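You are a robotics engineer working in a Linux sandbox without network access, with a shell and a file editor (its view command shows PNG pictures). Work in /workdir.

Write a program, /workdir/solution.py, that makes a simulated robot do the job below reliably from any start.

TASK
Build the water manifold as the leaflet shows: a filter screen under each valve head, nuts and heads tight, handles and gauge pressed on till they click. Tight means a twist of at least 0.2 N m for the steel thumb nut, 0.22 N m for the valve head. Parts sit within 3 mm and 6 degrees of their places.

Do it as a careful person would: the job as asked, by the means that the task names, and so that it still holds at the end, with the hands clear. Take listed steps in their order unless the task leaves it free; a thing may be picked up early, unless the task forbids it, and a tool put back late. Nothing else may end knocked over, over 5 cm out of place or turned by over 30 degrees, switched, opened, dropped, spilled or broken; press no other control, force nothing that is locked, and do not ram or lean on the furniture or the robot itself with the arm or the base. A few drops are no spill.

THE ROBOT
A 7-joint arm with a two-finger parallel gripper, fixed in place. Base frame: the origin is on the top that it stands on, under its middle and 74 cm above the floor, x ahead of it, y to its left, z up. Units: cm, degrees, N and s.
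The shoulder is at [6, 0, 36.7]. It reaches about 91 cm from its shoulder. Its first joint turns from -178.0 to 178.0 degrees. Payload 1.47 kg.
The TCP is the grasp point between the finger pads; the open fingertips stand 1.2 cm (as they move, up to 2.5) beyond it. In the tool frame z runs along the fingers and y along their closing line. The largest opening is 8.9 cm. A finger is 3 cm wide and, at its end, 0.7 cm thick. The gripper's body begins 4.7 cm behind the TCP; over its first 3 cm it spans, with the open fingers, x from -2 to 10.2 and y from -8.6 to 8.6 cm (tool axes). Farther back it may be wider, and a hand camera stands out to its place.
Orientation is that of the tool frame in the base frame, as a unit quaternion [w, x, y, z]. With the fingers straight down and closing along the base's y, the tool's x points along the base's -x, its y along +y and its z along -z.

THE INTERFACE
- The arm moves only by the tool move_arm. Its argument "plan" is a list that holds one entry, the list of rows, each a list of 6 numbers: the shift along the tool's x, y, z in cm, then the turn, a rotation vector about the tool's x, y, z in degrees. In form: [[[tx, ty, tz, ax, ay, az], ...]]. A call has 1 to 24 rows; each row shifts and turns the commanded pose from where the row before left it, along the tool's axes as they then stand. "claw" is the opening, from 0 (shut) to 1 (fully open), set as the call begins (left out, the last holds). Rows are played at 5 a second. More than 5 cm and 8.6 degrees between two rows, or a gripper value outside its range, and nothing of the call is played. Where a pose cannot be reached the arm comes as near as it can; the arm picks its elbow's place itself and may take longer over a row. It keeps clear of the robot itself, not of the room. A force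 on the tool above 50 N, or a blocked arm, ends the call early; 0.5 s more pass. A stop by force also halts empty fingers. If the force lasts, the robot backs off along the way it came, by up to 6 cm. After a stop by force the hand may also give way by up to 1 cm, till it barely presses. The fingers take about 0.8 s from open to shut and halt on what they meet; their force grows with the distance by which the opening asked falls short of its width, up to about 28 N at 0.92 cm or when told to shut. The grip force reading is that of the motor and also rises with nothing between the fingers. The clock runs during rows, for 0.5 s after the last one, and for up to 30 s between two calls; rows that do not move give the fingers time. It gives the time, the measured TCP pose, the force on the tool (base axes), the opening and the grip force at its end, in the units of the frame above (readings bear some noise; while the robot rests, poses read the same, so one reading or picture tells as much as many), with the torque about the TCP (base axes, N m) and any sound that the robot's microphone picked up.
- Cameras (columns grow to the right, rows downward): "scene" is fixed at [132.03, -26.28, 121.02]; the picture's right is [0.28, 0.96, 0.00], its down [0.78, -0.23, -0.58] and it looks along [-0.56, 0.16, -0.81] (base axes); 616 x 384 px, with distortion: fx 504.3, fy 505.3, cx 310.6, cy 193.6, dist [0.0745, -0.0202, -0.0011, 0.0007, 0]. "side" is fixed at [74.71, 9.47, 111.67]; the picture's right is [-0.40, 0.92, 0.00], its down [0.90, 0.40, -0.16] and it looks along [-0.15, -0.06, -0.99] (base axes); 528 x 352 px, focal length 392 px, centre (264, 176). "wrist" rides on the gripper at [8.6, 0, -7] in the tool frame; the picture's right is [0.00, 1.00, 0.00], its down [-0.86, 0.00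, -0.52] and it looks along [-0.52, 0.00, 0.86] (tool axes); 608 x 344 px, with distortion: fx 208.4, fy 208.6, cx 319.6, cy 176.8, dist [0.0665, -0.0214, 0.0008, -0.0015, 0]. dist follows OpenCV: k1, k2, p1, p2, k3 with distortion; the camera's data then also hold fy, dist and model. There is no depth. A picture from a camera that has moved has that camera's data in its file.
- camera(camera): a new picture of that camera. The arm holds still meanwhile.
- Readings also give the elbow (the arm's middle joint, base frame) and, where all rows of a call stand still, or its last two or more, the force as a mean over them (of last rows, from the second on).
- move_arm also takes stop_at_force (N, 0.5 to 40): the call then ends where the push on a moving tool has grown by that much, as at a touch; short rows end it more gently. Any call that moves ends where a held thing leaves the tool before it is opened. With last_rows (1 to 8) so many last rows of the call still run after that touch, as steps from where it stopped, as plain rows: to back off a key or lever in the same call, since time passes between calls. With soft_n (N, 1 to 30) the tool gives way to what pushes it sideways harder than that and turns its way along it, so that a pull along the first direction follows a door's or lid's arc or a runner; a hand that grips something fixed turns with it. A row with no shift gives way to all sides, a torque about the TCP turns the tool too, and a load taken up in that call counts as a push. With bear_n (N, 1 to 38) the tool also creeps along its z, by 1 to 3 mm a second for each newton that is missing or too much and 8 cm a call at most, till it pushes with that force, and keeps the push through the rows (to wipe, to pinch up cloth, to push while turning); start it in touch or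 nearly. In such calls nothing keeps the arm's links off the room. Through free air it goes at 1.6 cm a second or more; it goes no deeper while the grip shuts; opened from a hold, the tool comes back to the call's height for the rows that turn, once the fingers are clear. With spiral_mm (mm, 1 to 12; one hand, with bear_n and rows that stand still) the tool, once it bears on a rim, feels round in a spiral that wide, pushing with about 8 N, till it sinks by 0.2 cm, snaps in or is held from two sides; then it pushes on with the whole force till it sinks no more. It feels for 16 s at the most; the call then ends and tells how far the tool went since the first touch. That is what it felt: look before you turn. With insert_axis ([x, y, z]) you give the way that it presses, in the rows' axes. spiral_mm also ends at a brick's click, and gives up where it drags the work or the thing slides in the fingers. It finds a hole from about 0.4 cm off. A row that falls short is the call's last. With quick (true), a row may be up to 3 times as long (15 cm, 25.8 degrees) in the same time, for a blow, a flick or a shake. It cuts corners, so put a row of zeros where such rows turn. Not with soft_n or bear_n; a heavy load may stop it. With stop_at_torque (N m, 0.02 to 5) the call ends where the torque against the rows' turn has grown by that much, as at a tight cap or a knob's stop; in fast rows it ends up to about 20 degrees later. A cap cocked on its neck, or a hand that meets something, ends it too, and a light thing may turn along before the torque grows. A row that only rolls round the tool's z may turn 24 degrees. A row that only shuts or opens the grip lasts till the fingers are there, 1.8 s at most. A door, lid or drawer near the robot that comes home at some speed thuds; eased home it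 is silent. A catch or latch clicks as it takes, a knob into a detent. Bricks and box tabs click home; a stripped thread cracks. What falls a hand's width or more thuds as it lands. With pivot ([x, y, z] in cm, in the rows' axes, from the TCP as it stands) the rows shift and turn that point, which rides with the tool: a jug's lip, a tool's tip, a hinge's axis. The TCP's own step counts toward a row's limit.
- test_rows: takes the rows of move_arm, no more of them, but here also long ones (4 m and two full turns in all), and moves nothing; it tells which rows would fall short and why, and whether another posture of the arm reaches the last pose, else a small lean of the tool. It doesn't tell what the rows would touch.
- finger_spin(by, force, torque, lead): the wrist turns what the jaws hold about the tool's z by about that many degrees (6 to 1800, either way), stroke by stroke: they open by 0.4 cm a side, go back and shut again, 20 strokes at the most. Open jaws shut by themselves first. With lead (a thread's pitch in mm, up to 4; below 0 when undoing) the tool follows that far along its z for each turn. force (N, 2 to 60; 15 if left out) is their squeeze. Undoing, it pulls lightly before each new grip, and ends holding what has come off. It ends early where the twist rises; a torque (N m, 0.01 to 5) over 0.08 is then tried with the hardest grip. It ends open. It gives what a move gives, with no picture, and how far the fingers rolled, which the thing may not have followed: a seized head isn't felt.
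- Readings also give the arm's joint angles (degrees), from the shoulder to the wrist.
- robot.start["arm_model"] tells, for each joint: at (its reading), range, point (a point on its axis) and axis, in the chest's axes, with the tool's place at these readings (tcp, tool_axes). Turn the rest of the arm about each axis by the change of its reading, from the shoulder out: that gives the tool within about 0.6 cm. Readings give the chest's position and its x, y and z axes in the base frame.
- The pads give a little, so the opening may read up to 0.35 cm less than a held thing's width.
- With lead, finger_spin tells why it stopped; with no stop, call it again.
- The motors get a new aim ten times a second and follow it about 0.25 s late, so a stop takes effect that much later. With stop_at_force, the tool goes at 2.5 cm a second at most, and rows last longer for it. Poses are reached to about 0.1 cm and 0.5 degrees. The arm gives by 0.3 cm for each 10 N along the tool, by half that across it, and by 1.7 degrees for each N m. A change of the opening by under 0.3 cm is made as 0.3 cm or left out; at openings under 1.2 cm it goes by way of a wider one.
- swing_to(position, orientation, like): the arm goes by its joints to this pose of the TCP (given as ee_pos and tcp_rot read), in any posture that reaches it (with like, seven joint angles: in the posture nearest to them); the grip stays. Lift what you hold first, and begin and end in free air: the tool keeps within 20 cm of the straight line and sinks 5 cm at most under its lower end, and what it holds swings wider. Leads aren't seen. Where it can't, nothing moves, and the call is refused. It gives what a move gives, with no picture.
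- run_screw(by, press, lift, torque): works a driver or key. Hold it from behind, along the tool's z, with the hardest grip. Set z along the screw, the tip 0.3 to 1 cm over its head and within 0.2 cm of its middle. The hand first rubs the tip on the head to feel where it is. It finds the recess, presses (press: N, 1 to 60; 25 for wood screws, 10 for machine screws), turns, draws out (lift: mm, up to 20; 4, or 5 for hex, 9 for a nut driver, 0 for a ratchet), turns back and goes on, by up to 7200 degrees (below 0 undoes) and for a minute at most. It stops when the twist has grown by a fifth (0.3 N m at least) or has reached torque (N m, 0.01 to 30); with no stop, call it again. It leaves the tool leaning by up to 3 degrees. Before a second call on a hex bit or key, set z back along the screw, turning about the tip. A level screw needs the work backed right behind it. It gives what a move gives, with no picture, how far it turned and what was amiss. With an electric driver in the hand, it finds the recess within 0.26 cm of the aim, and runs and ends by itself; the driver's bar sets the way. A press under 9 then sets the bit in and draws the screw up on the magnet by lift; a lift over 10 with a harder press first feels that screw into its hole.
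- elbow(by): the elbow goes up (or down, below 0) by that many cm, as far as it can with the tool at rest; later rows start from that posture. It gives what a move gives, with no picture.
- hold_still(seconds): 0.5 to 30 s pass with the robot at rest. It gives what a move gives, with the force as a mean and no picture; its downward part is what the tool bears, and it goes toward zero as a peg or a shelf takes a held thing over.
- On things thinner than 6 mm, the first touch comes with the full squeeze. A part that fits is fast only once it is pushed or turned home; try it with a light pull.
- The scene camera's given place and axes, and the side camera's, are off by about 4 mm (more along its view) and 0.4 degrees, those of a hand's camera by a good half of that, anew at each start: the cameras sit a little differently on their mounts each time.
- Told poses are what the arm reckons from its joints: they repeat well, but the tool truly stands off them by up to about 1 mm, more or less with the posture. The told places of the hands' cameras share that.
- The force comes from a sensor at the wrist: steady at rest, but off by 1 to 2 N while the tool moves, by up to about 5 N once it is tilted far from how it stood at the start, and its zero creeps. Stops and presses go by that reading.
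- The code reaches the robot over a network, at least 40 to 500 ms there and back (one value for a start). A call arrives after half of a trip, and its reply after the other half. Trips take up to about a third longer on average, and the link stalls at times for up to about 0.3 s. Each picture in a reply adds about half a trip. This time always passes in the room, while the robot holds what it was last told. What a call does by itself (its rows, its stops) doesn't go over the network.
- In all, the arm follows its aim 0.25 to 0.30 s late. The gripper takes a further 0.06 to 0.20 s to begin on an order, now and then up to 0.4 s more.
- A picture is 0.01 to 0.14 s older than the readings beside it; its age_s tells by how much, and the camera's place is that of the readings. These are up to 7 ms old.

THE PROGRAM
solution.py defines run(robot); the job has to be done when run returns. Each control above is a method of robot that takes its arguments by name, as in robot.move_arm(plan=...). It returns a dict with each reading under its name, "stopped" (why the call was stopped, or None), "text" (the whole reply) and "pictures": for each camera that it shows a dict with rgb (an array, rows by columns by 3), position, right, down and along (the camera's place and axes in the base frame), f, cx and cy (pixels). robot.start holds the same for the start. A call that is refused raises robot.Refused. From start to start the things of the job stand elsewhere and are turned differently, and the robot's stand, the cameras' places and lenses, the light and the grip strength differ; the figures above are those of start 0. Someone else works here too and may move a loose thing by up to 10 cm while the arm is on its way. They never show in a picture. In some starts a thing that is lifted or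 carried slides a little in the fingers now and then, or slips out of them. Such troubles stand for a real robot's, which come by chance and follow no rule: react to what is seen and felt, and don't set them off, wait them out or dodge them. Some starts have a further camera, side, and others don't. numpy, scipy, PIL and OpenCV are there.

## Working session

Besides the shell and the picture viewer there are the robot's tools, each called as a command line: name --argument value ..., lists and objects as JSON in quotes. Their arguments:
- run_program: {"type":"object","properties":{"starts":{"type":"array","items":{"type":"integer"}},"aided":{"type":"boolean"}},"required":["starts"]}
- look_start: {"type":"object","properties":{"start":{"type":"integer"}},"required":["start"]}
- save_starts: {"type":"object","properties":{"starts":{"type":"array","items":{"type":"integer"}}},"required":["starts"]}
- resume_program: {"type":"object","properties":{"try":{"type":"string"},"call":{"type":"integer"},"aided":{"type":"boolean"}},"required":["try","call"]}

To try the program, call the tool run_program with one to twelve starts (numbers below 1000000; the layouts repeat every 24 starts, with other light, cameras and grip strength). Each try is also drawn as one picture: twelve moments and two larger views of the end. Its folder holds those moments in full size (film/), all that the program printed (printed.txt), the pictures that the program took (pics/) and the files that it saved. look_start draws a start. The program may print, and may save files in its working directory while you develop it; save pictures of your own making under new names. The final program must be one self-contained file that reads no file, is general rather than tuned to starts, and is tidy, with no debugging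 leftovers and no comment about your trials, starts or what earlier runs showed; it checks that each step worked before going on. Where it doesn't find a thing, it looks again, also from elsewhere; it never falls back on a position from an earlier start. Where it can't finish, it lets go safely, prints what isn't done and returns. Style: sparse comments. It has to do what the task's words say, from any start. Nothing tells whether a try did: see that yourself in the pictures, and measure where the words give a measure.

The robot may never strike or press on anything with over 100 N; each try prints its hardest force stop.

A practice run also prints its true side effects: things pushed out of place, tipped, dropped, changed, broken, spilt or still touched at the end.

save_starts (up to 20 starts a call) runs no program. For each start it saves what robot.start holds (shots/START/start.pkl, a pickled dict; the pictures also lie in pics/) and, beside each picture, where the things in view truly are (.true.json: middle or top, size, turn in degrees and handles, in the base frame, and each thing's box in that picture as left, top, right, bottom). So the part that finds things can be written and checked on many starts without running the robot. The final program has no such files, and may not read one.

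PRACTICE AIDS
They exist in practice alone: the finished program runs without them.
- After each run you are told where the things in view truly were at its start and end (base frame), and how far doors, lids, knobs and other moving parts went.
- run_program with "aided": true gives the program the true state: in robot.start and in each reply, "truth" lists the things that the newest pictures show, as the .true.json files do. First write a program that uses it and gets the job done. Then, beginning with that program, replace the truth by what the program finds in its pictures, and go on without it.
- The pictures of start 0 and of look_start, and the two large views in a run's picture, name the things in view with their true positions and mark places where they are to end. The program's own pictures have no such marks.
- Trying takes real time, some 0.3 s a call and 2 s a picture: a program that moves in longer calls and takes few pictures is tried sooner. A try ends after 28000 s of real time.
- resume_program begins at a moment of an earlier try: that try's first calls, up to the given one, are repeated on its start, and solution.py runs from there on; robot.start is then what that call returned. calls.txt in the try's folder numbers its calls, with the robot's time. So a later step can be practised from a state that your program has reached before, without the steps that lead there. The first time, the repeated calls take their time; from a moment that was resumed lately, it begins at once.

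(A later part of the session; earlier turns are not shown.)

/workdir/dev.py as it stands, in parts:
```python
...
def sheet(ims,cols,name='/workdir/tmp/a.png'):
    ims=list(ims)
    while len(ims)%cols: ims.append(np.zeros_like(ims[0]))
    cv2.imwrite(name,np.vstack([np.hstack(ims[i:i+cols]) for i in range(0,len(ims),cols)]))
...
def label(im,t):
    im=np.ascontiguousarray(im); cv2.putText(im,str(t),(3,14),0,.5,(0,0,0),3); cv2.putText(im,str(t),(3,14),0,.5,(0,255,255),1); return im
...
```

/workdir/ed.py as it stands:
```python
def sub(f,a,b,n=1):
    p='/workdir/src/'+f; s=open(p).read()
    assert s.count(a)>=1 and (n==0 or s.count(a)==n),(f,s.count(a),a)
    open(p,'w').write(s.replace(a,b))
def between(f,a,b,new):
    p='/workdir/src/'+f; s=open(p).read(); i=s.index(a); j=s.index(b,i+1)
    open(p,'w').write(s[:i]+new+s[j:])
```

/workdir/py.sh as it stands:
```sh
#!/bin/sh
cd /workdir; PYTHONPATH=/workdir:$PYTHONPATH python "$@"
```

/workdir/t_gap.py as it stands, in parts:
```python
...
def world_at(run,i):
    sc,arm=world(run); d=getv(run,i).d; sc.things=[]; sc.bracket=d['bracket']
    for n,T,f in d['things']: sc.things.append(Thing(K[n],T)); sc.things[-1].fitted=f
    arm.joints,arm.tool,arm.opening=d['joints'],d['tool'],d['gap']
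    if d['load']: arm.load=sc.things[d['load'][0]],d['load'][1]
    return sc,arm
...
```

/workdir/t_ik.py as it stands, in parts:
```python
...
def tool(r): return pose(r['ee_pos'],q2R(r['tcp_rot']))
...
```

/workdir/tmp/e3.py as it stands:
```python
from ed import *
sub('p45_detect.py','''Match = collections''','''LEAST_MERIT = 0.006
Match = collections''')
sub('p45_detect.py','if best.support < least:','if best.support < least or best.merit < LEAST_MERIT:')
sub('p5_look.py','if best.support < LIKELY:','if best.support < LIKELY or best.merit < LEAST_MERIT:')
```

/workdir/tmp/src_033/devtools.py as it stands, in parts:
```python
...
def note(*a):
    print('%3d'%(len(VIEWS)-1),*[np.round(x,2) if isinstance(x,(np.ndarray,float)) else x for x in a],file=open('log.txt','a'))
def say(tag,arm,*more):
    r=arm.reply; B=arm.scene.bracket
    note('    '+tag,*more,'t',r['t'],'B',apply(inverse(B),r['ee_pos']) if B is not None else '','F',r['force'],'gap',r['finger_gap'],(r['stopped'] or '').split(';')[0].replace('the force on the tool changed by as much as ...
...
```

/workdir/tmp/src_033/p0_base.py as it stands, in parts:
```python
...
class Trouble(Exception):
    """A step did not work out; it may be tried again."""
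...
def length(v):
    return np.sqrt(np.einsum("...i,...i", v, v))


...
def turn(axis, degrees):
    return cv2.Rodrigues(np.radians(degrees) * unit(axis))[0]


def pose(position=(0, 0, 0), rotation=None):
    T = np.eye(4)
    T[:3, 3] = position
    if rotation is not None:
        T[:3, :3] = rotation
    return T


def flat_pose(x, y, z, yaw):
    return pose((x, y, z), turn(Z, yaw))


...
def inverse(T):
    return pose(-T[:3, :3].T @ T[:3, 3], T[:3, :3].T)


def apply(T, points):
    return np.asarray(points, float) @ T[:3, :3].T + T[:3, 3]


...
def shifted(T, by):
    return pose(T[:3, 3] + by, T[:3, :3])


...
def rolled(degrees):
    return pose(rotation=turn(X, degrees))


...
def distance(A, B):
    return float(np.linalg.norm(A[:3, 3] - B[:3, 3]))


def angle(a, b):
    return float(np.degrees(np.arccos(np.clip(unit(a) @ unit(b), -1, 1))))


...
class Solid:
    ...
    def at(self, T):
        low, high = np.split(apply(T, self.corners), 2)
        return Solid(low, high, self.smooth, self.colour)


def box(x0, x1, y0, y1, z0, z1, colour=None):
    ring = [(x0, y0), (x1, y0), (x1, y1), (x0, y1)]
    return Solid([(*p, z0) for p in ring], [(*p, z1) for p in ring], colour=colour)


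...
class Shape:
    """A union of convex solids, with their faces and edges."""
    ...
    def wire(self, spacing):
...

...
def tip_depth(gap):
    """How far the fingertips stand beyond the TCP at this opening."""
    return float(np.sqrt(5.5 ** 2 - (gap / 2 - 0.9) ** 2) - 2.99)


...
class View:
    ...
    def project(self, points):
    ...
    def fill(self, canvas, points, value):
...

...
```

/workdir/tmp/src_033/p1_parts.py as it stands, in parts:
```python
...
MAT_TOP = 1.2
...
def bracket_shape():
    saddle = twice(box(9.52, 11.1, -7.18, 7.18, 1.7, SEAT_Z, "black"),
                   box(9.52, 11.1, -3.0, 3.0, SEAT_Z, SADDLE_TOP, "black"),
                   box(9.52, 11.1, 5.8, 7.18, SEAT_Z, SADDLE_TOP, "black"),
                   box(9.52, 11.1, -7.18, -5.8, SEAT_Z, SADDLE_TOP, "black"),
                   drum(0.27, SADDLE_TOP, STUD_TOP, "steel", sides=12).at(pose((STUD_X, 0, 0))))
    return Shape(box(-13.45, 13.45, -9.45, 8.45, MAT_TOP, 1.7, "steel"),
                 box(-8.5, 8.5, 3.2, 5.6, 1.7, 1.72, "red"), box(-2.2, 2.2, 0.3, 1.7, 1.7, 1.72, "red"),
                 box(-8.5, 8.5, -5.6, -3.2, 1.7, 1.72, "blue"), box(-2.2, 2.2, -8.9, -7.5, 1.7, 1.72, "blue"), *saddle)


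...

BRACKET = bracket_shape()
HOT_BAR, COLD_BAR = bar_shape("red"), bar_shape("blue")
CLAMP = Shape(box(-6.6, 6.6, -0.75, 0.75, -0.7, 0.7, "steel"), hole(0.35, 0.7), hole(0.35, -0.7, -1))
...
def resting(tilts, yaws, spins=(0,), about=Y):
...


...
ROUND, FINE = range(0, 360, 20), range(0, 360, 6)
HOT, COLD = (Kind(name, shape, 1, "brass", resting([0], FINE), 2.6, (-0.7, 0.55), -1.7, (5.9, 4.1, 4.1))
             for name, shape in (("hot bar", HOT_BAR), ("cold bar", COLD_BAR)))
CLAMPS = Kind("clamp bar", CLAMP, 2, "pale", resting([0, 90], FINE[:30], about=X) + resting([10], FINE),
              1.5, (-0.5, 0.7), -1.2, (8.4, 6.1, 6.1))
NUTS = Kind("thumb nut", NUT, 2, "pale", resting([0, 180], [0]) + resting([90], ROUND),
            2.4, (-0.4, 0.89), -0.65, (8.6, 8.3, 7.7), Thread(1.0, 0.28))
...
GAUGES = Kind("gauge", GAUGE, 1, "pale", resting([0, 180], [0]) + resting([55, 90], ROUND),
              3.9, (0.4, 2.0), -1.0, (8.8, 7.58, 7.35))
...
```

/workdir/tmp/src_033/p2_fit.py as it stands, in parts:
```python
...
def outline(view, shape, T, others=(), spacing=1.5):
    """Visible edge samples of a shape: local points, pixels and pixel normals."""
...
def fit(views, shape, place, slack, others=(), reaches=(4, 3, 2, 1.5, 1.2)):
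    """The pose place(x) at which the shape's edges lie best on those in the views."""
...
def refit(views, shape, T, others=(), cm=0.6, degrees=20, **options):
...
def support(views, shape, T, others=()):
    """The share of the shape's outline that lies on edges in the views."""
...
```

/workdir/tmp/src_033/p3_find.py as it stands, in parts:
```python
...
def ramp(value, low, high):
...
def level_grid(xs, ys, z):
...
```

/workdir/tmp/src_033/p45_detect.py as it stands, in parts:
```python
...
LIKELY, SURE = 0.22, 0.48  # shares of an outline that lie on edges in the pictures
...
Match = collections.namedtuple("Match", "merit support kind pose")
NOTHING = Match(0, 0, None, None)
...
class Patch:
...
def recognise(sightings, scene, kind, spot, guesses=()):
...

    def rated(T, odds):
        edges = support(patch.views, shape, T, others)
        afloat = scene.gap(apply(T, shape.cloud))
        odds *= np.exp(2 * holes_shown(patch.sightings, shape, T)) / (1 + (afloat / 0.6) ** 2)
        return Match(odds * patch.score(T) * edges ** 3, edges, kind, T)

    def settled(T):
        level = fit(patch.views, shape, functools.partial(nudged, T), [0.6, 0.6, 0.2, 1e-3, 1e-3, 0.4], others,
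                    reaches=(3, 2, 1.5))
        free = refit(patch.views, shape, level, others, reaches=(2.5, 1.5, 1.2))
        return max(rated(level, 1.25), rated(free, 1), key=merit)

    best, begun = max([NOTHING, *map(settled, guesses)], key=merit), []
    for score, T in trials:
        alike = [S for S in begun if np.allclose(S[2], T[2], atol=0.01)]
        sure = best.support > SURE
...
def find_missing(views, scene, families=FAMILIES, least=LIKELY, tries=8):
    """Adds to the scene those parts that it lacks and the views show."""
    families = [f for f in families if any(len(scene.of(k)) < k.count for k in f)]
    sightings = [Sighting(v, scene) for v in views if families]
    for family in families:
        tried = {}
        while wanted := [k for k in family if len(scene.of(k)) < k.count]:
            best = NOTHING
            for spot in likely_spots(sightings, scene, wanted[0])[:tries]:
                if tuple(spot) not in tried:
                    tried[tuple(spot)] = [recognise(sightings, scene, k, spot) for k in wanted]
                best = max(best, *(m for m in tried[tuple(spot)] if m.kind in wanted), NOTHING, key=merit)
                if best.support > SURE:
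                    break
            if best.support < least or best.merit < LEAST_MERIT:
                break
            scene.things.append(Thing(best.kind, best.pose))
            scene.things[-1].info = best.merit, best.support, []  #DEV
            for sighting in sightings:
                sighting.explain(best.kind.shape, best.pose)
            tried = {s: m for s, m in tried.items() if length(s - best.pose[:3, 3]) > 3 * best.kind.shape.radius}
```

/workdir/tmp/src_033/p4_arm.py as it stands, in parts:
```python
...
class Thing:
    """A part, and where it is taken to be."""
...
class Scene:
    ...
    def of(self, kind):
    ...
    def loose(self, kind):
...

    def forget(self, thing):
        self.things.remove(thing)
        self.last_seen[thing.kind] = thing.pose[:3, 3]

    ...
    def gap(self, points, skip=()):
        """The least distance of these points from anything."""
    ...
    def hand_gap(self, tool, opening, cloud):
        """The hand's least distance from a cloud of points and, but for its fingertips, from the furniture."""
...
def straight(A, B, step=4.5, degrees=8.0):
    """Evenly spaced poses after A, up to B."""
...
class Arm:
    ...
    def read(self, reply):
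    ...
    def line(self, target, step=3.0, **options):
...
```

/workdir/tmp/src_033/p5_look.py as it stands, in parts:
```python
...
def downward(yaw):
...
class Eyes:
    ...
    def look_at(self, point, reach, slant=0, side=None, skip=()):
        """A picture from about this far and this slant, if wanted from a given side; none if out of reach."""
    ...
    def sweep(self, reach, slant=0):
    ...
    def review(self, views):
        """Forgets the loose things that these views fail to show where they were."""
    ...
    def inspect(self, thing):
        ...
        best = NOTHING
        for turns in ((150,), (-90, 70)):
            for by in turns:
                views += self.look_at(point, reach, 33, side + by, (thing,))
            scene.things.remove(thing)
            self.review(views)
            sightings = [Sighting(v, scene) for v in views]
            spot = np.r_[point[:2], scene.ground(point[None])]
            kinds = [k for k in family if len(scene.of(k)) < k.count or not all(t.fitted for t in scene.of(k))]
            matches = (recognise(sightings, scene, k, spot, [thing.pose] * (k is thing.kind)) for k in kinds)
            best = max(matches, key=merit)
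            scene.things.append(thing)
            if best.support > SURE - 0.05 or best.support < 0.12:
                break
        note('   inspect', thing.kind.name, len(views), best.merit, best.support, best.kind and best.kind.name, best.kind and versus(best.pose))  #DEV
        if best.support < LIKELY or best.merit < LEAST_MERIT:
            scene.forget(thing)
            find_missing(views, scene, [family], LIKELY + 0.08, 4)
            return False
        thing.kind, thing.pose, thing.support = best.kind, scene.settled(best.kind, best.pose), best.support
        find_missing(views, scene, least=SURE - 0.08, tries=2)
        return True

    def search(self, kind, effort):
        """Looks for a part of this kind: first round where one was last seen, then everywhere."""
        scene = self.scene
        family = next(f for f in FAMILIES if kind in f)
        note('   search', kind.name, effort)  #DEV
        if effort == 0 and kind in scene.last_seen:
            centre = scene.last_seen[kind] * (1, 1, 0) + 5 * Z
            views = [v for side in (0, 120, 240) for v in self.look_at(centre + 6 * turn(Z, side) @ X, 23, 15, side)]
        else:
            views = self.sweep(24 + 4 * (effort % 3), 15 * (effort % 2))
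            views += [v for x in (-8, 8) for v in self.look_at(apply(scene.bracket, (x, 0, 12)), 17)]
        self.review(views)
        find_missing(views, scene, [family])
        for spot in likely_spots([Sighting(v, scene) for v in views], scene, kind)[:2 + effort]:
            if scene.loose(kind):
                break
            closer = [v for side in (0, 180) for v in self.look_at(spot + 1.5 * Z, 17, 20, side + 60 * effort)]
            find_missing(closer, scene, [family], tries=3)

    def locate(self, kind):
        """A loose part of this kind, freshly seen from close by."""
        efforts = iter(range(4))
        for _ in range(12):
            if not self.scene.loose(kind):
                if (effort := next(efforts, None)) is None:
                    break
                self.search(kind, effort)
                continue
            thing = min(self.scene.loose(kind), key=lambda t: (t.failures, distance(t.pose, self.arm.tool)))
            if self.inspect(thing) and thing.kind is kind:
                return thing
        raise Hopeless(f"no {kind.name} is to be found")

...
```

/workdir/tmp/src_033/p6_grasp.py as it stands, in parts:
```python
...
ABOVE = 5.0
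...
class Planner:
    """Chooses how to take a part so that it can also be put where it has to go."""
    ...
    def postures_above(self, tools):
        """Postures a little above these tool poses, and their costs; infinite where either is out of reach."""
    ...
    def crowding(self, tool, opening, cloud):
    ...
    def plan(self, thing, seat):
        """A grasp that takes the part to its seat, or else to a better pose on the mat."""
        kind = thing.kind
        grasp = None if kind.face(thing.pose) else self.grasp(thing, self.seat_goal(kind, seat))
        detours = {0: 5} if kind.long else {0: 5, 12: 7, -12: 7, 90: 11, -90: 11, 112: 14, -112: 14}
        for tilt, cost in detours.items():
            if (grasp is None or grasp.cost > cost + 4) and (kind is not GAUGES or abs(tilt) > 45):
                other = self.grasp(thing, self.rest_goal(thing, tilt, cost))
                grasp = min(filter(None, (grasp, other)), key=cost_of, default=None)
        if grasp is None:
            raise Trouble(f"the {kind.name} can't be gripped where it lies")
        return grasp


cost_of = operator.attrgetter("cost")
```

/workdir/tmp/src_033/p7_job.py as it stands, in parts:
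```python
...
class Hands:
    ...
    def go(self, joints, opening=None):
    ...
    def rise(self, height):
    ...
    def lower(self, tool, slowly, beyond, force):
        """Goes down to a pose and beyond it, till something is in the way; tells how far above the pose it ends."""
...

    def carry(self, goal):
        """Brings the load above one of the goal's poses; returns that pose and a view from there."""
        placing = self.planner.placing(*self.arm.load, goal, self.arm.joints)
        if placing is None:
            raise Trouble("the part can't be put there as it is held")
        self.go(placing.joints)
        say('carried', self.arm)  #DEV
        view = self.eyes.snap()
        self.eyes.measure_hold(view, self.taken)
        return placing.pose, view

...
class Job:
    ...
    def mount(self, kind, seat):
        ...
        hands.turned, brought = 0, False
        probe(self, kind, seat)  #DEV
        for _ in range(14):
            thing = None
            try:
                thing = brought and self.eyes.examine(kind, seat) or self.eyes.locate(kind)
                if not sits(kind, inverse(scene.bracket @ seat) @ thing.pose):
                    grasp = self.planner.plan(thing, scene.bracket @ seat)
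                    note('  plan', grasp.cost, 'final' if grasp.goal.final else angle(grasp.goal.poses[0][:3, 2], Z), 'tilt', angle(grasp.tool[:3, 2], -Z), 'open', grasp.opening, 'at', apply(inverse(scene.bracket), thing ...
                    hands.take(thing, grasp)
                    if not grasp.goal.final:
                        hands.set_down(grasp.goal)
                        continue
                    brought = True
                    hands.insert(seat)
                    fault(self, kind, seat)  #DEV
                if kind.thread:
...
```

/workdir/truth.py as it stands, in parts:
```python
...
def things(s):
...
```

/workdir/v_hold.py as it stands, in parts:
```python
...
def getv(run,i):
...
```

```bash
cd /workdir; cat > src/p46_fallen.py <<'EOF'


# ---------------------------------------------------------------- finding a part that fell onto the work

def sector(normals):
    return np.round(np.arctan2(normals[..., 1], normals[..., 0]) * 8 / np.pi).astype(int) % 8


def new_edges(view, scene):
    """For eight directions, how near each pixel lies to an edge that no known thing accounts for."""
    slopes = np.stack(np.gradient(cv2.GaussianBlur(view.tones, (0, 0), 0.6), axis=(1, 0)), -1)
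    slope = np.take_along_axis(slopes, length(slopes).argmax(2)[..., None, None], 2)[:, :, 0]
    edges = cv2.Canny(*np.int16(1000 * np.moveaxis(slope, 2, 0)), 14, 28, L2gradient=True) & view.clear
    known, bodies = np.zeros((8, *edges.shape), bool), scene.near(scene.bracket[:3, 3], 25)
    for shape, T in bodies:
        _, pixels, normals = outline(view, shape, T, bodies)
        known[(sector(normals), *np.round(pixels).astype(int).T[::-1])] = True
    new = (sector(slope) == np.arange(8)[:, None, None]) & (edges > 0) & ~ndimage.maximum_filter(known, 3, mode="wrap")
    new = ndimage.maximum_filter(new, (3, 1, 1), mode="wrap")
    near = np.exp(-np.array([cv2.distanceTransform(np.uint8(~n), cv2.DIST_L2, 3) for n in new]) ** 2 / 6)
    return near - ndimage.uniform_filter(near, (1, 25, 25))


def landing_places(scene, kind, spot):
    """For many attitudes of a part, the places round a spot where it would come to lie."""
    step, span = 0.35, 9 - 3 * kind.long
    half, inner = int((span + kind.shape.radius + 1) / step), int(span / step)
    ground = spot * (1, 1, 0) + level_grid(*[step * np.arange(-half, half + 1)] * 2, 0)
    ground[..., 2] = scene.ground(ground)
    tops, cloud = ground[..., 2].copy(), scene.cloud(ground[half, half])
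    cells = np.clip(np.round((cloud - spot)[:, 1::-1] / step).astype(int) + half, 0, 2 * half)
    np.maximum.at(tops, tuple(cells.T), cloud[:, 2])
    if kind.long:
        attitudes = [R @ turn(X, roll) for R in resting(range(-42, 43, 7), FINE[:30]) for roll in (0, 45)]
    else:
        attitudes = resting([0, 180], kind.yaws) + resting(range(30, 180, 30), ROUND)
    for R in attitudes:
        points = kind.shape.wire(0.7) @ R.T
        firsts = np.round(points[:, 1::-1] / step).astype(int) + half - inner
        low = ground[half - inner:half + inner, half - inner:half + inner] - points[:, 2].min() * Z
        high = np.max([tops[i:i + 2 * inner, j:j + 2 * inner] - z for (i, j), z in zip(firsts, points[:, 2])], 0)
        yield R, np.vstack([low, np.dstack([low[..., :2], high])]).reshape(-1, 3)


def trace_fallen(views, scene, kind, spot):
    """The pose near a spot in which a part of this kind best accounts for the new edges in the views."""
    shape, maps = kind.shape, [new_edges(v, scene) for v in views]
    others = scene.near(spot, 20)

    def novelty(T, places, others=()):
        total, count = 0, 1
        for view, near in zip(views, maps):
            local, _, normals = outline(view, shape, T, others, spacing=2 + shape.radius)
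            pixels = view.project(places[:, None] + local @ T[:3, :3].T)
            u, v = np.moveaxis(np.clip(np.round(pixels), 0, view.size - 1).astype(int), -1, 0)
            total, count = total + near[sector(normals), v, u].sum(1), count + len(local)
        return total / count

    def best_place(R, places):
        scores = novelty(pose(places.mean(0), R), places)
        return scores.max(), pose(places[scores.argmax()], R)

    def settled(T):
        T = refit(views, shape, T, others, reaches=(3, 2, 1.5, 1.2))
        edges = support(views, shape, T, others)
        return Match(novelty(T, T[None, :3, 3], others)[0] * edges, edges, kind, T)

    trials = sorted(itertools.starmap(best_place, landing_places(scene, kind, spot)), key=lambda t: -t[0])
    trace_fallen.all = [(s, settled(T)) for s, T in trials[:12]]  #DEV
    return max((settled(T) for _, T in trials[:12]), key=merit)
EOF
cat > t_fall.py <<'EOF'
from t_gap import *
import time
np.set_printoptions(precision=2)
CASES=[('034_start200',36,CLAMPS,(6,7.8)),('034_start201',39,CLAMPS,(9,1.8)),('034_start204',36,CLAMPS,(4.6,3)),('034_start205',49,NUTS,(5.5,-3.3)),('034_start206',36,CLAMPS,(8.9,-5.8)),('034_start207',54,NUTS,(-5.4,-2.7))]
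if len(sys.argv)>1: CASES=eval(sys.argv[1])
ims=[]
for run,i,kind,p in CASES:
    sc,arm=world_at(run,i); vs=[getv(run,i+j) for j in range(3)]; t=time.time()
    m=trace_fallen(vs,sc,kind,apply(sc.bracket,(*p,12)))
    print(run,kind.name,'%.1fs'%(time.time()-t),round(m.merit,3),round(m.support,2),apply(inverse(sc.bracket),m.pose[:3,3]),m.pose[:3,3],m.pose[2,:3])
    print('    ',[(round(s,2),round(x.merit,2),round(distance(x.pose,m.pose),1)) for s,x in map(lambda a:(float(a[0]),a[1]._replace(merit=float(a[1].merit))),trace_fallen.all)][:8])
    for v in vs:
        im=np.ascontiguousarray(v.rgb[:,:,::-1])
        for u in outline(v,kind.shape,m.pose,sc.bodies(),spacing=3)[1]: im[int(round(u[1])),int(round(u[0]))]=(0,255,0)
        c=np.clip(v.project(m.pose[:3,3]),75,v.size-75).astype(int)
        ims.append(label(cv2.resize(im[c[1]-75:c[1]+75,c[0]-75:c[0]+75],None,fx=1.7,fy=1.7),run[-3:]))
if os.path.exists('tmp/a.png'): os.remove('tmp/a.png')
sheet(ims,6)
EOF
python t_fall.py
```

```text
034_start200 clamp bar 20.4s 0.318 0.69 [6.15 8.32 5.61] [39.35  1.    5.61] [ 0.55 -0.24  0.8 ]
     [(0.29, 0.32, 0.0), (0.26, 0.12, 0.3), (0.22, 0.32, 0.0), (0.21, 0.07, 1.3), (0.2, 0.32, 0.0), (0.19, 0.32, 0.0), (0.19, 0.08, 0.4), (0.19, 0.07, 0.6)]
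034_start201 clamp bar 21.1s 0.189 0.45 [7.77 1.85 6.64] [ 31.78 -24.51   6.64] [-0.03  0.74  0.67]
     [(0.28, 0.19, 0.0), (0.23, 0.12, 0.2), (0.23, 0.05, 1.1), (0.21, 0.07, 4.7), (0.2, 0.06, 0.9), (0.2, 0.12, 1.9), (0.2, 0.06, 0.6), (0.2, 0.07, 2.0)]
034_start204 clamp bar 20.8s 0.393 0.69 [4.56 2.86 7.5 ] [43.83  5.33  7.5 ] [0.   0.01 1.  ]
     [(0.35, 0.39, 0.0), (0.3, 0.39, 0.0), (0.29, 0.39, 0.0), (0.29, 0.39, 0.0), (0.27, 0.24, 0.6), (0.26, 0.18, 0.1), (0.23, 0.39, 0.0), (0.23, 0.04, 1.6)]
034_start205 thumb nut 5.5s 0.158 0.39 [ 6.2  -0.95  2.48] [46.51 10.61  2.48] [-0.3  -0.18  0.94]
     [(0.34, 0.15, 0.1), (0.32, 0.08, 0.2), (0.32, 0.14, 0.2), (0.32, 0.15, 0.3), (0.32, 0.06, 0.9), (0.32, 0.14, 0.2), (0.32, 0.08, 0.5), (0.31, 0.16, 0.0)]
034_start206 clamp bar 20.0s 0.205 0.44 [ 7.43 -6.41  5.61] [ 40.43 -22.44   5.61] [0.54 0.47 0.7 ]
     [(0.31, 0.21, 0.0), (0.23, 0.14, 0.4), (0.23, 0.08, 0.3), (0.21, 0.09, 0.4), (0.2, 0.06, 0.6), (0.19, 0.04, 0.6), (0.18, 0.05, 0.7), (0.18, 0.05, 3.0)]
034_start207 thumb nut 5.5s 0.22 0.5 [-4.28  0.09  2.6 ] [ 32.67 -34.87   2.6 ] [ 0.03 -0.02 -1.  ]
     [(0.41, 0.22, 0.0), (0.39, 0.18, 0.4), (0.39, 0.14, 0.3), (0.38, 0.13, 0.3), (0.36, 0.13, 0.3), (0.36, 0.14, 0.3), (0.36, 0.16, 0.2), (0.36, 0.14, 0.3)]
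```

View /workdir/tmp/a.png

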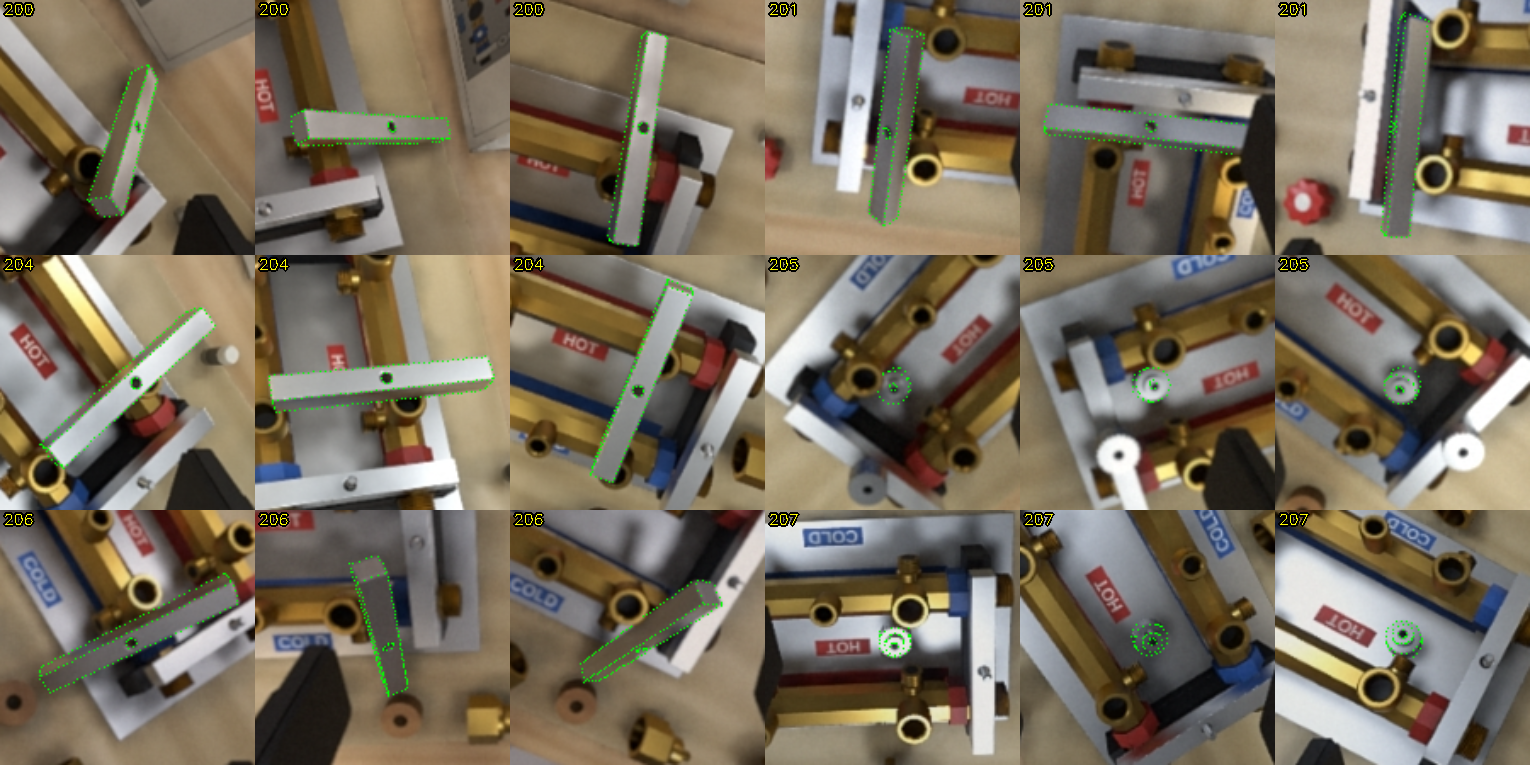

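```bash
cd /workdir; cat > tmp/e.py <<'EOF'
from ed import *
sub('p46_fallen.py','''def landing_places(scene, kind, spot):''','''def landing_places(scene, kind, spot, span):''')
sub('p46_fallen.py','''    step, span = 0.35, 9 - 3 * kind.long
''','''    step = 0.35
''')
sub('p46_fallen.py','''def trace_fallen(views, scene, kind, spot):''','''def trace_fallen(views, scene, kind, spot, span):''')
s=open('src/p46_fallen.py').read()
s=s[:s.index('    def settled(T):')]+'''    def rated(T, odds):
        edges = support(views, shape, T, others)
        return Match(odds * novelty(T, T[None, :3, 3], others)[0] * edges * shape.radius, edges, kind, T)

    def settled(T):
        level = fit(views, shape, functools.partial(nudged, T), [0.6, 0.6, 0.3, 1e-3, 1e-3, 0.4], others, (3, 2, 1.5))
        return max(rated(level, 1.15), rated(refit(views, shape, T, others, reaches=(3, 2, 1.5, 1.2)), 1), key=merit)

    trials = sorted(itertools.starmap(best_place, landing_places(scene, kind, spot, span)), key=lambda t: -t[0])
    best = max((settled(T) for _, T in trials[:10]), key=merit)
    best = max(best, settled(best.pose @ rolled(90 if kind.long else 180)), key=merit)
    note('   traced', kind.name, best.merit / shape.radius, best.support, apply(inverse(scene.bracket), best.pose[:3, 3]), best.pose[2, :3])  #DEV
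    trace_fallen.best = best  #DEV
    return best if best.merit > 0.1 * shape.radius else NOTHING
'''
open('src/p46_fallen.py','w').write(s)
EOF
./py.sh tmp/e.py
cat > t_fall.py <<'EOF'
from t_gap import *
import time
np.set_printoptions(precision=2)
CASES=[('034_start200',36,CLAMPS,(6,7.8)),('034_start201',39,CLAMPS,(9,1.8)),('034_start204',36,CLAMPS,(4.6,3)),('034_start205',49,NUTS,(5.5,-3.3)),('034_start206',36,CLAMPS,(8.9,-5.8)),('034_start207',54,NUTS,(-5.4,-2.7))]
if len(sys.argv)>1: CASES=eval(sys.argv[1])
ims=[]
for run,i,kind,p in CASES:
    sc,arm=world_at(run,i); vs=[getv(run,i+j) for j in range(3)]; t=time.time()
    trace_fallen(vs,sc,kind,apply(sc.bracket,(*p,12)),9-3*kind.long); m=trace_fallen.best; t=time.time()-t
    th=Thing(kind,sc.settled(kind,m.pose)); sc.things.append(th); out=''
    if m.merit/kind.shape.radius>.1:
      try:
        g=Planner(arm,sc).plan(th,sc.bracket@flat_pose(*{CLAMPS:(-10.3,0,0,90),NUTS:(-10.3,0,0,0),GAUGES:(0,-4.4,0,0)}.get(kind,(-5.5,-4.4,0,0)))); out='cost %.1f final %s open %.1f tilt %.0f'%(g.cost,g.goal.final,g.opening,angle(g.tool[:3,2],-Z))
      except Trouble as e: out='NO GRIP'
    print(run,kind.name,'%.0fs'%t,round(m.merit/kind.shape.radius,3),round(m.support,2),apply(inverse(sc.bracket),m.pose[:3,3]),m.pose[2,:3],out)
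    for v in vs:
        im=np.ascontiguousarray(v.rgb[:,:,::-1])
        for u in outline(v,kind.shape,m.pose,sc.bodies(),spacing=3)[1]: im[int(round(u[1])),int(round(u[0]))]=(0,255,0)
        c=np.clip(v.project(m.pose[:3,3]),75,v.size-75).astype(int)
        ims.append(label(cv2.resize(im[c[1]-75:c[1]+75,c[0]-75:c[0]+75],None,fx=1.7,fy=1.7),run[-3:]))
if os.path.exists('tmp/a.png'): os.remove('tmp/a.png')
sheet(ims,6)
EOF
python t_fall.py; grep FAULT runs/034_start20[23]/log.txt; for r in 032_start120 033_start138 033_start134 033_start137 033_start143; do grep -H -A6 "TROUBLE.*slipped" runs/$r/log.txt | grep "search\|plan" | sed 's/  */ /g'| cut -c1-130; done
```

```text
034_start200 clamp bar 19s 0.318 0.69 [6.15 8.32 5.61] [ 0.55 -0.24  0.8 ] cost 6.6 final True open 3.9 tilt 14
034_start201 clamp bar 20s 0.272 0.5 [7.76 1.85 6.55] [-0.    0.71  0.71] NO GRIP
034_start204 clamp bar 22s 0.449 0.68 [4.55 2.86 7.5 ] [0. 0. 1.] cost 2.6 final True open 3.9 tilt 7
034_start205 thumb nut 6s 0.161 0.37 [ 6.12 -1.11  2.66] [ 0. -0. -1.] NO GRIP
034_start206 clamp bar 20s 0.205 0.44 [ 7.43 -6.41  5.61] [0.54 0.47 0.7 ] cost 10.7 final True open 3.1 tilt 46
034_start207 thumb nut 5s 0.247 0.49 [-4.26  0.07  2.6 ] [ 0. -0. -1.] cost 24.1 final False open 4.8 tilt 15
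runs/034_start202/log.txt: 52 FAULT thumb nut [ 0.33  7.76 13.31]
runs/034_start202/log.txt: 77 FAULT gauge [-4.14  7.22 12.53]
runs/034_start203/log.txt: 50 FAULT thumb nut [-6.56 -4.74 13.22]
runs/034_start203/log.txt: 74 FAULT gauge [ 5.41 -5.67 12.59]
runs/032_start120/log.txt-100 plan 11.97 12.0 tilt 22.5 open 6.0 at [ 30.64 -10.98 2.76] 90.0
runs/033_start138/log.txt-112 plan 11.45 12.0 tilt 22.5 open 6.0 at [40.7 -2.5 2.74] 90.0
runs/033_start134/log.txt-172 search red handle 0
runs/033_start134/log.txt-177 plan 1.32 final tilt 7.5 open 6.1 at [21.8 0.51 2.12] 0.0
runs/033_start137/log.txt- 46 search thumb nut 0
runs/033_start137/log.txt- 51 plan 7.21 0.0 tilt 22.5 open 4.8 at [-23.59 -16.46 2.11] 0.0
runs/033_start137/log.txt- 91 plan 11.51 0.0 tilt 30.0 open 6.0 at [ 13.24 -17.8 2.65] 90.0
runs/033_start143/log.txt- 21 search cold bar 0
runs/033_start143/log.txt- 26 plan 7.66 final tilt 39.93 open 5.0 at [-42.64 -2.53 2.52] 5.15
runs/033_start143/log.txt- 56 search clamp bar 0
runs/033_start143/log.txt- 61 plan 0.85 final tilt 0.0 open 3.9 at [-23.79 -7.88 1.92] 0.0
runs/033_start143/log.txt- 66 search clamp bar 0
runs/033_start143/log.txt- 71 plan 5.95 90.0 tilt 0.0 open 3.9 at [-18.29 -5.92 1.95] 90.0
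runs/033_start143/log.txt-160 search valve head 0
runs/033_start143/log.txt-165 plan 14.93 12.0 tilt 32.8 open 6.0 at [34.64 3.24 2.58] 107.8
```

```bash
cd /workdir; python t_fall.py "[('034_start202',53,NUTS,(.3,7.8)),('034_start202',78,GAUGES,(-4,7.2)),('034_start203',51,NUTS,(-6.5,-4.7)),('034_start203',75,GAUGES,(5.4,-5.7)),('033_start134',173,REDS,(14.2,-1.2)),('033_start143',67,CLAMPS,(-15.8,-4.7))]"; cp tmp/a.png tmp/b.png; python t_fall.py "[(r,i,k,p) for r,i,p in (('033_start134',170,(-3,2)),('034_start207',54,(8,0)),('034_start202',53,(0,-8)),('034_start205',49,(-6,0))) for k in (NUTS,SCREENS,HEADS,REDS,GAUGES,CLAMPS)]"
```

```text
034_start202 thumb nut 5s 0.363 0.54 [ 3.67 10.26  1.73] [ 0. -0.  1.] cost 4.4 final True open 4.0 tilt 0
034_start202 gauge 7s 0.342 0.66 [-4.87  7.91  2.85] [-0.93 -0.04  0.37] cost 4.1 final True open 6.3 tilt 21
034_start203 thumb nut 5s 0.172 0.32 [ -7.11 -13.67   2.35] [-1. -0. -0.] cost 13.5 final False open 4.8 tilt 15
034_start203 gauge 8s 0.254 0.49 [  5.88 -11.59   3.82] [-0.41  0.17 -0.9 ] cost 15.3 final False open 6.3 tilt 26
033_start134 red handle 9s 0.247 0.46 [21.82  0.49  2.06] [0. 0. 1.] cost 1.3 final True open 6.1 tilt 8
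033_start143 clamp bar 20s 0.299 0.56 [-18.38  -6.01   1.96] [0.01 0.99 0.16] cost 5.9 final False open 3.9 tilt 0
033_start134 thumb nut 7s 0.192 0.41 [-3.22 -4.52  2.62] [-0.49 -0.24 -0.84] cost 19.8 final False open 4.8 tilt 10
033_start134 filter screen 7s 0.094 0.25 [-0.51  1.31  2.89] [-0.36  0.22 -0.91] 
033_start134 valve head 12s 0.079 0.36 [0.03 3.19 2.96] [-0.98  0.12 -0.14] 
033_start134 red handle 11s 0.128 0.42 [ 2.72 -3.6   3.12] [-0.92 -0.02  0.38] NO GRIP
033_start134 gauge 9s 0.141 0.4 [-1.21  5.33  3.66] [-1.  0.  0.] NO GRIP
033_start134 clamp bar 23s 0.06 0.29 [0.64 2.67 6.04] [-0.57  0.82  0.  ] 
034_start207 thumb nut 4s 0.046 0.28 [-0.18 -6.62  3.36] [-0.82  0.03  0.58] 
034_start207 filter screen 4s 0.062 0.26 [-0.36  0.95  3.02] [-0.5  -0.   -0.87] 
034_start207 valve head 8s 0.055 0.3 [ 5.16 -4.42  3.9 ] [-0.11  0.04 -0.99] 
034_start207 red handle 7s 0.133 0.24 [-0.6   5.32  3.53] [-1.  0. -0.] NO GRIP
034_start207 gauge 6s 0.053 0.21 [-0.17  4.21  3.81] [-1.   -0.01 -0.04] 
034_start207 clamp bar 16s 0.024 0.21 [6.58 1.19 9.63] [-0.33  0.94 -0.03] 
034_start202 thumb nut 5s 0.09 0.35 [0.29 0.74 2.97] [-1.  0.  0.] 
034_start202 filter screen 6s 0.085 0.3 [0.19 1.06 2.91] [-0.4   0.11  0.91] 
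034_start202 valve head 10s 0.033 0.19 [-5.73 -5.75  3.84] [-0.5  -0.   -0.87] 
034_start202 red handle 10s 0.042 0.22 [0.06 0.64 3.53] [-1.  0. -0.] 
034_start202 gauge 8s 0.062 0.26 [-4.62 -5.17  3.18] [-0.5   0.    0.87] 
034_start202 clamp bar 20s 0.06 0.22 [ -0.74 -16.44   1.57] [-0.01  0.79 -0.61] 
034_start205 thumb nut 6s 0.144 0.34 [ 6.04 -0.94  2.51] [-0.29 -0.21  0.93] cost 22.5 final False open 3.4 tilt 18
034_start205 filter screen 7s 0.086 0.26 [-0.2   0.69  2.77] [-0.5   0.    0.87] 
034_start205 valve head 12s 0.03 0.18 [ 5.91 -1.16  3.82] [-0.5  -0.    0.87] 
034_start205 red handle 10s 0.06 0.21 [2.46 0.22 3.23] [-0.87 -0.    0.5 ] 
034_start205 gauge 8s 0.043 0.21 [ 2.14 -0.92  3.1 ] [-0.88 -0.07  0.47] 
034_start205 clamp bar 24s 0.08 0.45 [-10.24  -0.13   6.09] [-0.06  0.    1.  ] 
```

View /workdir/tmp/b.png

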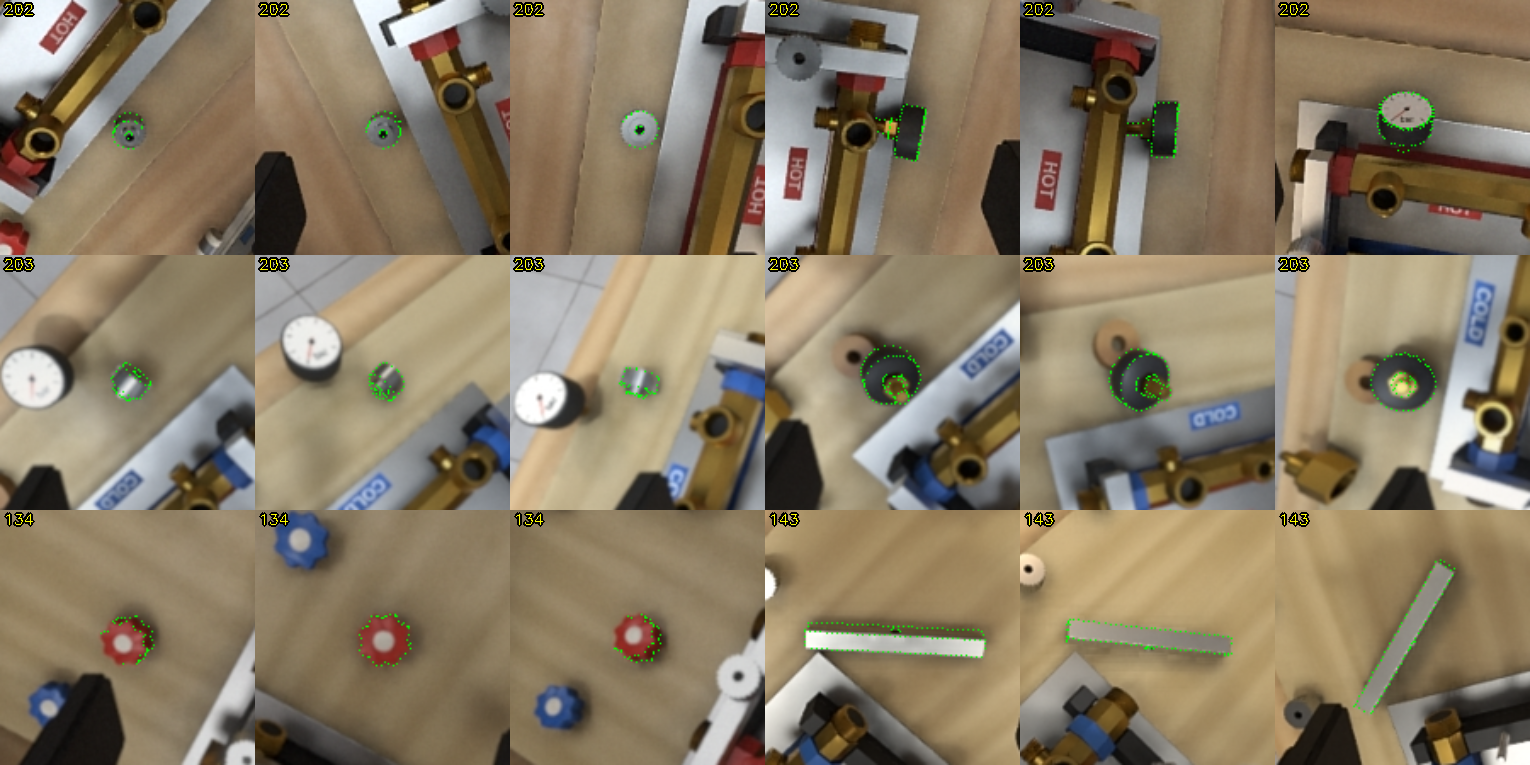

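```bash
cd /workdir; cat > tmp/e.py <<'EOF'
from ed import *
sub('p46_fallen.py','''        edges = support(views, shape, T, others)
        return Match(''','''        edges = support(views, shape, T, others)
        odds /= 1 + (scene.gap(apply(T, shape.cloud)) / 0.5) ** 2
        return Match(''')
sub('p46_fallen.py','''    known, bodies = np.zeros''','''    for label in LABELS:
        view.fill(edges, apply(scene.bracket, label.corners), 0)
    known, bodies = np.zeros''')
sub('p1_parts.py','''    return Shape(box(-13.45, 13.45, -9.45, 8.45, MAT_TOP, 1.7, "steel"),
                 box(-8.5, 8.5, 3.2, 5.6, 1.7, 1.72, "red"), box(-2.2, 2.2, 0.3, 1.7, 1.7, 1.72, "red"),
                 box(-8.5, 8.5, -5.6, -3.2, 1.7, 1.72, "blue"), box(-2.2, 2.2, -8.9, -7.5, 1.7, 1.72, "blue"), *saddle)
''','''    return Shape(box(-13.45, 13.45, -9.45, 8.45, MAT_TOP, 1.7, "steel"), box(-8.5, 8.5, 3.2, 5.6, 1.7, 1.72, "red"),
                 box(-8.5, 8.5, -5.6, -3.2, 1.7, 1.72, "blue"), *LABELS, *saddle)
''')
sub('p1_parts.py','''BRACKET = bracket_shape()
''','''LABELS = box(-2.2, 2.2, 0.3, 1.7, 1.7, 1.72, "red"), box(-2.2, 2.2, -8.9, -7.5, 1.7, 1.72, "blue")
BRACKET = bracket_shape()
''')
sub('p46_fallen.py','''    shape, maps = kind.shape, [new_edges(v, scene) for v in views]
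''','''    if not views or kind in (HOT, COLD):
        return NOTHING
    shape, maps = kind.shape, [new_edges(v, scene) for v in views]
''')
sub('p5_look.py','''            best = max(matches, key=merit)
            scene.things.append(thing)
''','''            best = max(matches, key=merit)
            if scene.ground(apply(thing.pose, thing.kind.shape.corners)).max() > MAT_TOP:
                best = max(best, trace_fallen(views, scene, thing.kind, point, 2), key=merit)
            scene.things.append(thing)
''')
sub('p5_look.py','''            views = [v for side in (0, 120, 240) for v in self.look_at(centre + 6 * turn(Z, side) @ X, 23, 15, side)]
        else:
            views = self.sweep(24 + 4 * (effort % 3), 15 * (effort % 2))
            views += [v for x in (-8, 8) for v in self.look_at(apply(scene.bracket, (x, 0, 12)), 17)]
        self.review(views)
        find_missing(views, scene, [family])
''','''            views = [v for side in (0, 120, 240) for v in self.look_at(centre + 6 * turn(Z, side) @ X, 23, 15, side)]
            on_work = [centre] if BRACKET.gap(apply(inverse(scene.bracket), centre)) < 5 else []
        else:
            on_work = apply(scene.bracket, [(-7, 2, 12), (0, -5, 12), (7, 2, 12)])
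            views = self.sweep(24 + 4 * (effort % 3), 15 * (effort % 2))
            views += [v for spot in on_work for v in self.look_at(spot, 15)]
        self.review(views)
        find_missing(views, scene, [family], SURE - 0.08)
        for spot in on_work:
            if scene.lacks(kind) and (fallen := trace_fallen(views[-3:], scene, kind, spot, 9 - 3 * kind.long)).kind:
                scene.things.append(Thing(kind, fallen.pose))
        find_missing(views, scene, [family])
''')
sub('p5_look.py','''        efforts = iter(range(4))
''','''        efforts = iter(range(4))
        if self.scene.lacks(kind) and kind in self.scene.last_seen:
            self.search(kind, next(efforts))
''')
sub('p4_arm.py','''    def forget(self, thing):''','''    def lacks(self, kind):
        return len(self.of(kind)) < kind.count

    def forget(self, thing):''')
sub('p45_detect.py','''any(len(scene.of(k)) < k.count for k in f)]''','''any(map(scene.lacks, f))]''')
sub('p45_detect.py','''[k for k in family if len(scene.of(k)) < k.count]:''','''[k for k in family if scene.lacks(k)]:''')
sub('p5_look.py','''if len(scene.of(k)) < k.count or not all(t.fitted for t in scene.of(k))]''','''if scene.lacks(k) or scene.loose(k)]''')
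EOF
./py.sh tmp/e.py; grep -n "solids\[" src/*.py; python t_fall.py | cut -c1-150; python t_fall.py "[(r,i,k,p) for r,i,p in (('033_start134',170,(-3,2)),('034_start207',54,(8,0)),('034_start202',53,(0,-8)),('034_start205',49,(-6,0))) for k in (NUTS,SCREENS,REDS,GAUGES)]" | cut -c1-90
```

```text
src/p45_detect.py:52:            self.view.fill(covered, apply(T, solid.corners), 1 if solid is BRACKET.solids[0] else 2)
src/p4_arm.py:150:        for solid, T in ((BENCH.solids[1], self.bench), (BRACKET.solids[0], self.bracket)):
034_start200 clamp bar 22s 0.313 0.69 [6.15 8.32 5.61] [ 0.55 -0.24  0.8 ] cost 6.6 final True open 3.9 tilt 14
034_start201 clamp bar 21s 0.271 0.5 [7.76 1.85 6.55] [-0.    0.71  0.71] NO GRIP
034_start204 clamp bar 23s 0.447 0.68 [4.55 2.86 7.5 ] [0. 0. 1.] cost 2.6 final True open 3.9 tilt 7
034_start205 thumb nut 6s 0.159 0.37 [ 6.12 -1.11  2.66] [ 0. -0. -1.] NO GRIP
034_start206 clamp bar 20s 0.205 0.44 [ 7.43 -6.41  5.61] [0.54 0.47 0.7 ] cost 10.7 final True open 3.1 tilt 46
034_start207 thumb nut 5s 0.251 0.49 [-4.26  0.07  2.6 ] [ 0. -0. -1.] cost 24.1 final False open 4.8 tilt 15
033_start134 thumb nut 7s 0.048 0.28 [-2.76  2.59  8.25] [-1. -0. -0.] 
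033_start134 filter screen 6s 0.097 0.26 [ 4.51 -5.52  2.44] [-1. -0.  0.] 
033_start134 red handle 11s 0.028 0.18 [ 2.8  -3.81  9.48] [-0.87 -0.    0.5 ] 
033_start134 gauge 9s 0.129 0.35 [-2.2  -6.07  3.18] [-0.87 -0.    0.5 ] cost 11.3 final T
034_start207 thumb nut 4s 0.041 0.18 [16.6   5.52  4.01] [-1. -0. -0.] 
034_start207 filter screen 4s 0.053 0.3 [ 5.77 -4.06  7.91] [-0.5  -0.    0.87] 
034_start207 red handle 8s 0.031 0.27 [3.35 5.84 3.55] [-1.   -0.02  0.02] 
034_start207 gauge 6s 0.029 0.13 [16.07  3.87  3.77] [-0.5  -0.    0.87] 
034_start202 thumb nut 6s 0.017 0.13 [ 0.99 -1.58  2.88] [-0.87  0.    0.5 ] 
034_start202 filter screen 6s 0.038 0.14 [-3.69  0.21  3.22] [-0.5   0.    0.87] 
034_start202 red handle 9s 0.013 0.14 [-9.37 -9.18  3.2 ] [-0.87  0.    0.5 ] 
034_start202 gauge 8s 0.014 0.12 [2.9  0.22 3.66] [-0.5  -0.    0.87] 
034_start205 thumb nut 5s 0.132 0.37 [ 6.14 -1.07  2.61] [-0.05  0.03 -1.  ] NO GRIP
034_start205 filter screen 6s 0.102 0.31 [ 6.18 -0.76  3.15] [-0.5  -0.    0.87] cost 5.1 
034_start205 red handle 12s 0.048 0.21 [2.46 0.22 3.23] [-0.87 -0.    0.5 ] 
034_start205 gauge 10s 0.042 0.21 [ 2.14 -0.92  3.1 ] [-0.88 -0.07  0.47] 
```

```bash
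cd /workdir; cat > tmp/e.py <<'EOF'
from ed import *
sub('p46_fallen.py','''        odds /= 1 + (scene.gap(apply(T, shape.cloud)) / 0.5) ** 2
''','''        seen, whole = (sum(len(outline(v, shape, T, hiding)[0]) for v in views) for hiding in (others, ()))
        odds *= ramp(seen / (whole + 1), 0.2, 0.7) / (1 + (scene.gap(apply(T, shape.cloud)) / 0.5) ** 2)
''')
sub('p6_grasp.py','''        if grasp is None:
            raise Trouble(f"the {kind.name} can't be gripped where it lies")
        return grasp
''','''        return grasp

    def dragging(self, thing):
        """How to draw a hemmed-in part to a freer place with the shut fingertips on its top; None if it can't be."""
        scene, points = self.scene, apply(thing.pose, thing.kind.shape.cloud)
        cloud = scene.cloud(thing.pose[:3, 3], (thing,))
        top = points[points[:, 2] > points[:, 2].max() - 0.15].mean(0)
        beside = cloud[cloud[:, 2] > points[:, 2].min() + 0.8]

        def room(shift):
            if min(scene.gap(points + share * shift + 0.3 * Z, (thing,)) for share in np.linspace(0.2, 1, 5)) < -0.05:
                return 0
            return length((beside - thing.pose[:3, 3] - shift)[:, :2]).min()

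        shifts = sorted((far * turn(Z, way) @ X for far in (1.5, 3, 4.5, 6) for way in YAWS), key=room, reverse=True)
        tools = np.array([pose(top, downward(yaw)) @ pose((across, aside, -tip_depth(0)))
                          for yaw in YAWS for across in (0, -1, 1) for aside in (0, -0.5, 0.5)])
        joints, costs = self.postures_above(tools)
        costs += length(tools[:, :2, 3] - top[:2]) + [self.crowding(tool, 0, cloud) for tool in tools]
        for shift in (s for s in shifts[:12] if room(s) > room(0 * s) + 0.2):
            for i in np.argsort(costs)[:np.isfinite(costs).sum()]:
                if all(scene.hand_gap(T, 0, cloud) > 0.1 for T in straight(tools[i], shifted(tools[i], shift), 0.7)):
                    return joints[i], tools[i], shift
        return None
''')
sub('p6_grasp.py','''or else to a better pose on the mat."""''','''or else to a better pose on the mat; None if there is none."""''')
sub('p7_job.py','''                    note('  plan', grasp''','''                    if grasp is None:
                        hands.drag(thing)
                        continue
                    note('  plan', grasp''')
sub('p7_job.py','''    def carry(self, goal):''','''    def drag(self, thing):
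        """Draws a part out of a place where the jaws have no room."""
        plan = self.planner.dragging(thing)
        if plan is None:
            raise Trouble(f"the {thing.kind.name} can't be gripped where it lies")
        joints, tool, shift = plan
        self.go(joints, 0)
        if abs(self.lower(tool, 0.6, 0.5, 2)) > 0.45:
            raise Trouble(f"the fingertips don't meet the {thing.kind.name}")
        self.arm.line(shifted(self.arm.tool, shift), 0.3, bear_n=4)
        say('dragged', self.arm, shift @ self.scene.bracket[:3, :3])  #DEV
        thing.pose = shifted(thing.pose, shift)
        self.rise(ABOVE)

    def carry(self, goal):''')
EOF
./py.sh tmp/e.py; sed -i "s/      except Trouble as e: out='NO GRIP'/      except AttributeError as e:\n        t1=time.time(); d=Planner(arm,sc).dragging(th); out='NO GRIP; drag %s %.0fs'%(d and (d[2]@sc.bracket[:3,:3]),time.time()-t1)/" t_fall.py; python t_fall.py "[('034_start201',39,CLAMPS,(9,1.8)),('034_start205',49,NUTS,(5.5,-3.3)),('034_start207',54,NUTS,(-5.4,-2.7)),('033_start134',170,GAUGES,(-3,2)),('033_start134',170,SCREENS,(-3,2))]"
```

```text
034_start201 clamp bar 24s 0.271 0.5 [7.76 1.85 6.55] [-0.    0.71  0.71] NO GRIP; drag [-0.92 -1.18  0.  ] 1s
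034_start205 thumb nut 6s 0.159 0.37 [ 6.12 -1.11  2.66] [ 0. -0. -1.] NO GRIP; drag [-4.23  1.54  0.  ] 1s
034_start207 thumb nut 6s 0.251 0.49 [-4.26  0.07  2.6 ] [ 0. -0. -1.] cost 24.1 final False open 4.8 tilt 15
033_start134 gauge 10s 0.1 0.35 [-2.2  -6.07  3.18] [-0.87 -0.    0.5 ] 
033_start134 filter screen 7s 0.026 0.17 [-3.28 -2.57  5.8 ] [-1.  0.  0.] 
```

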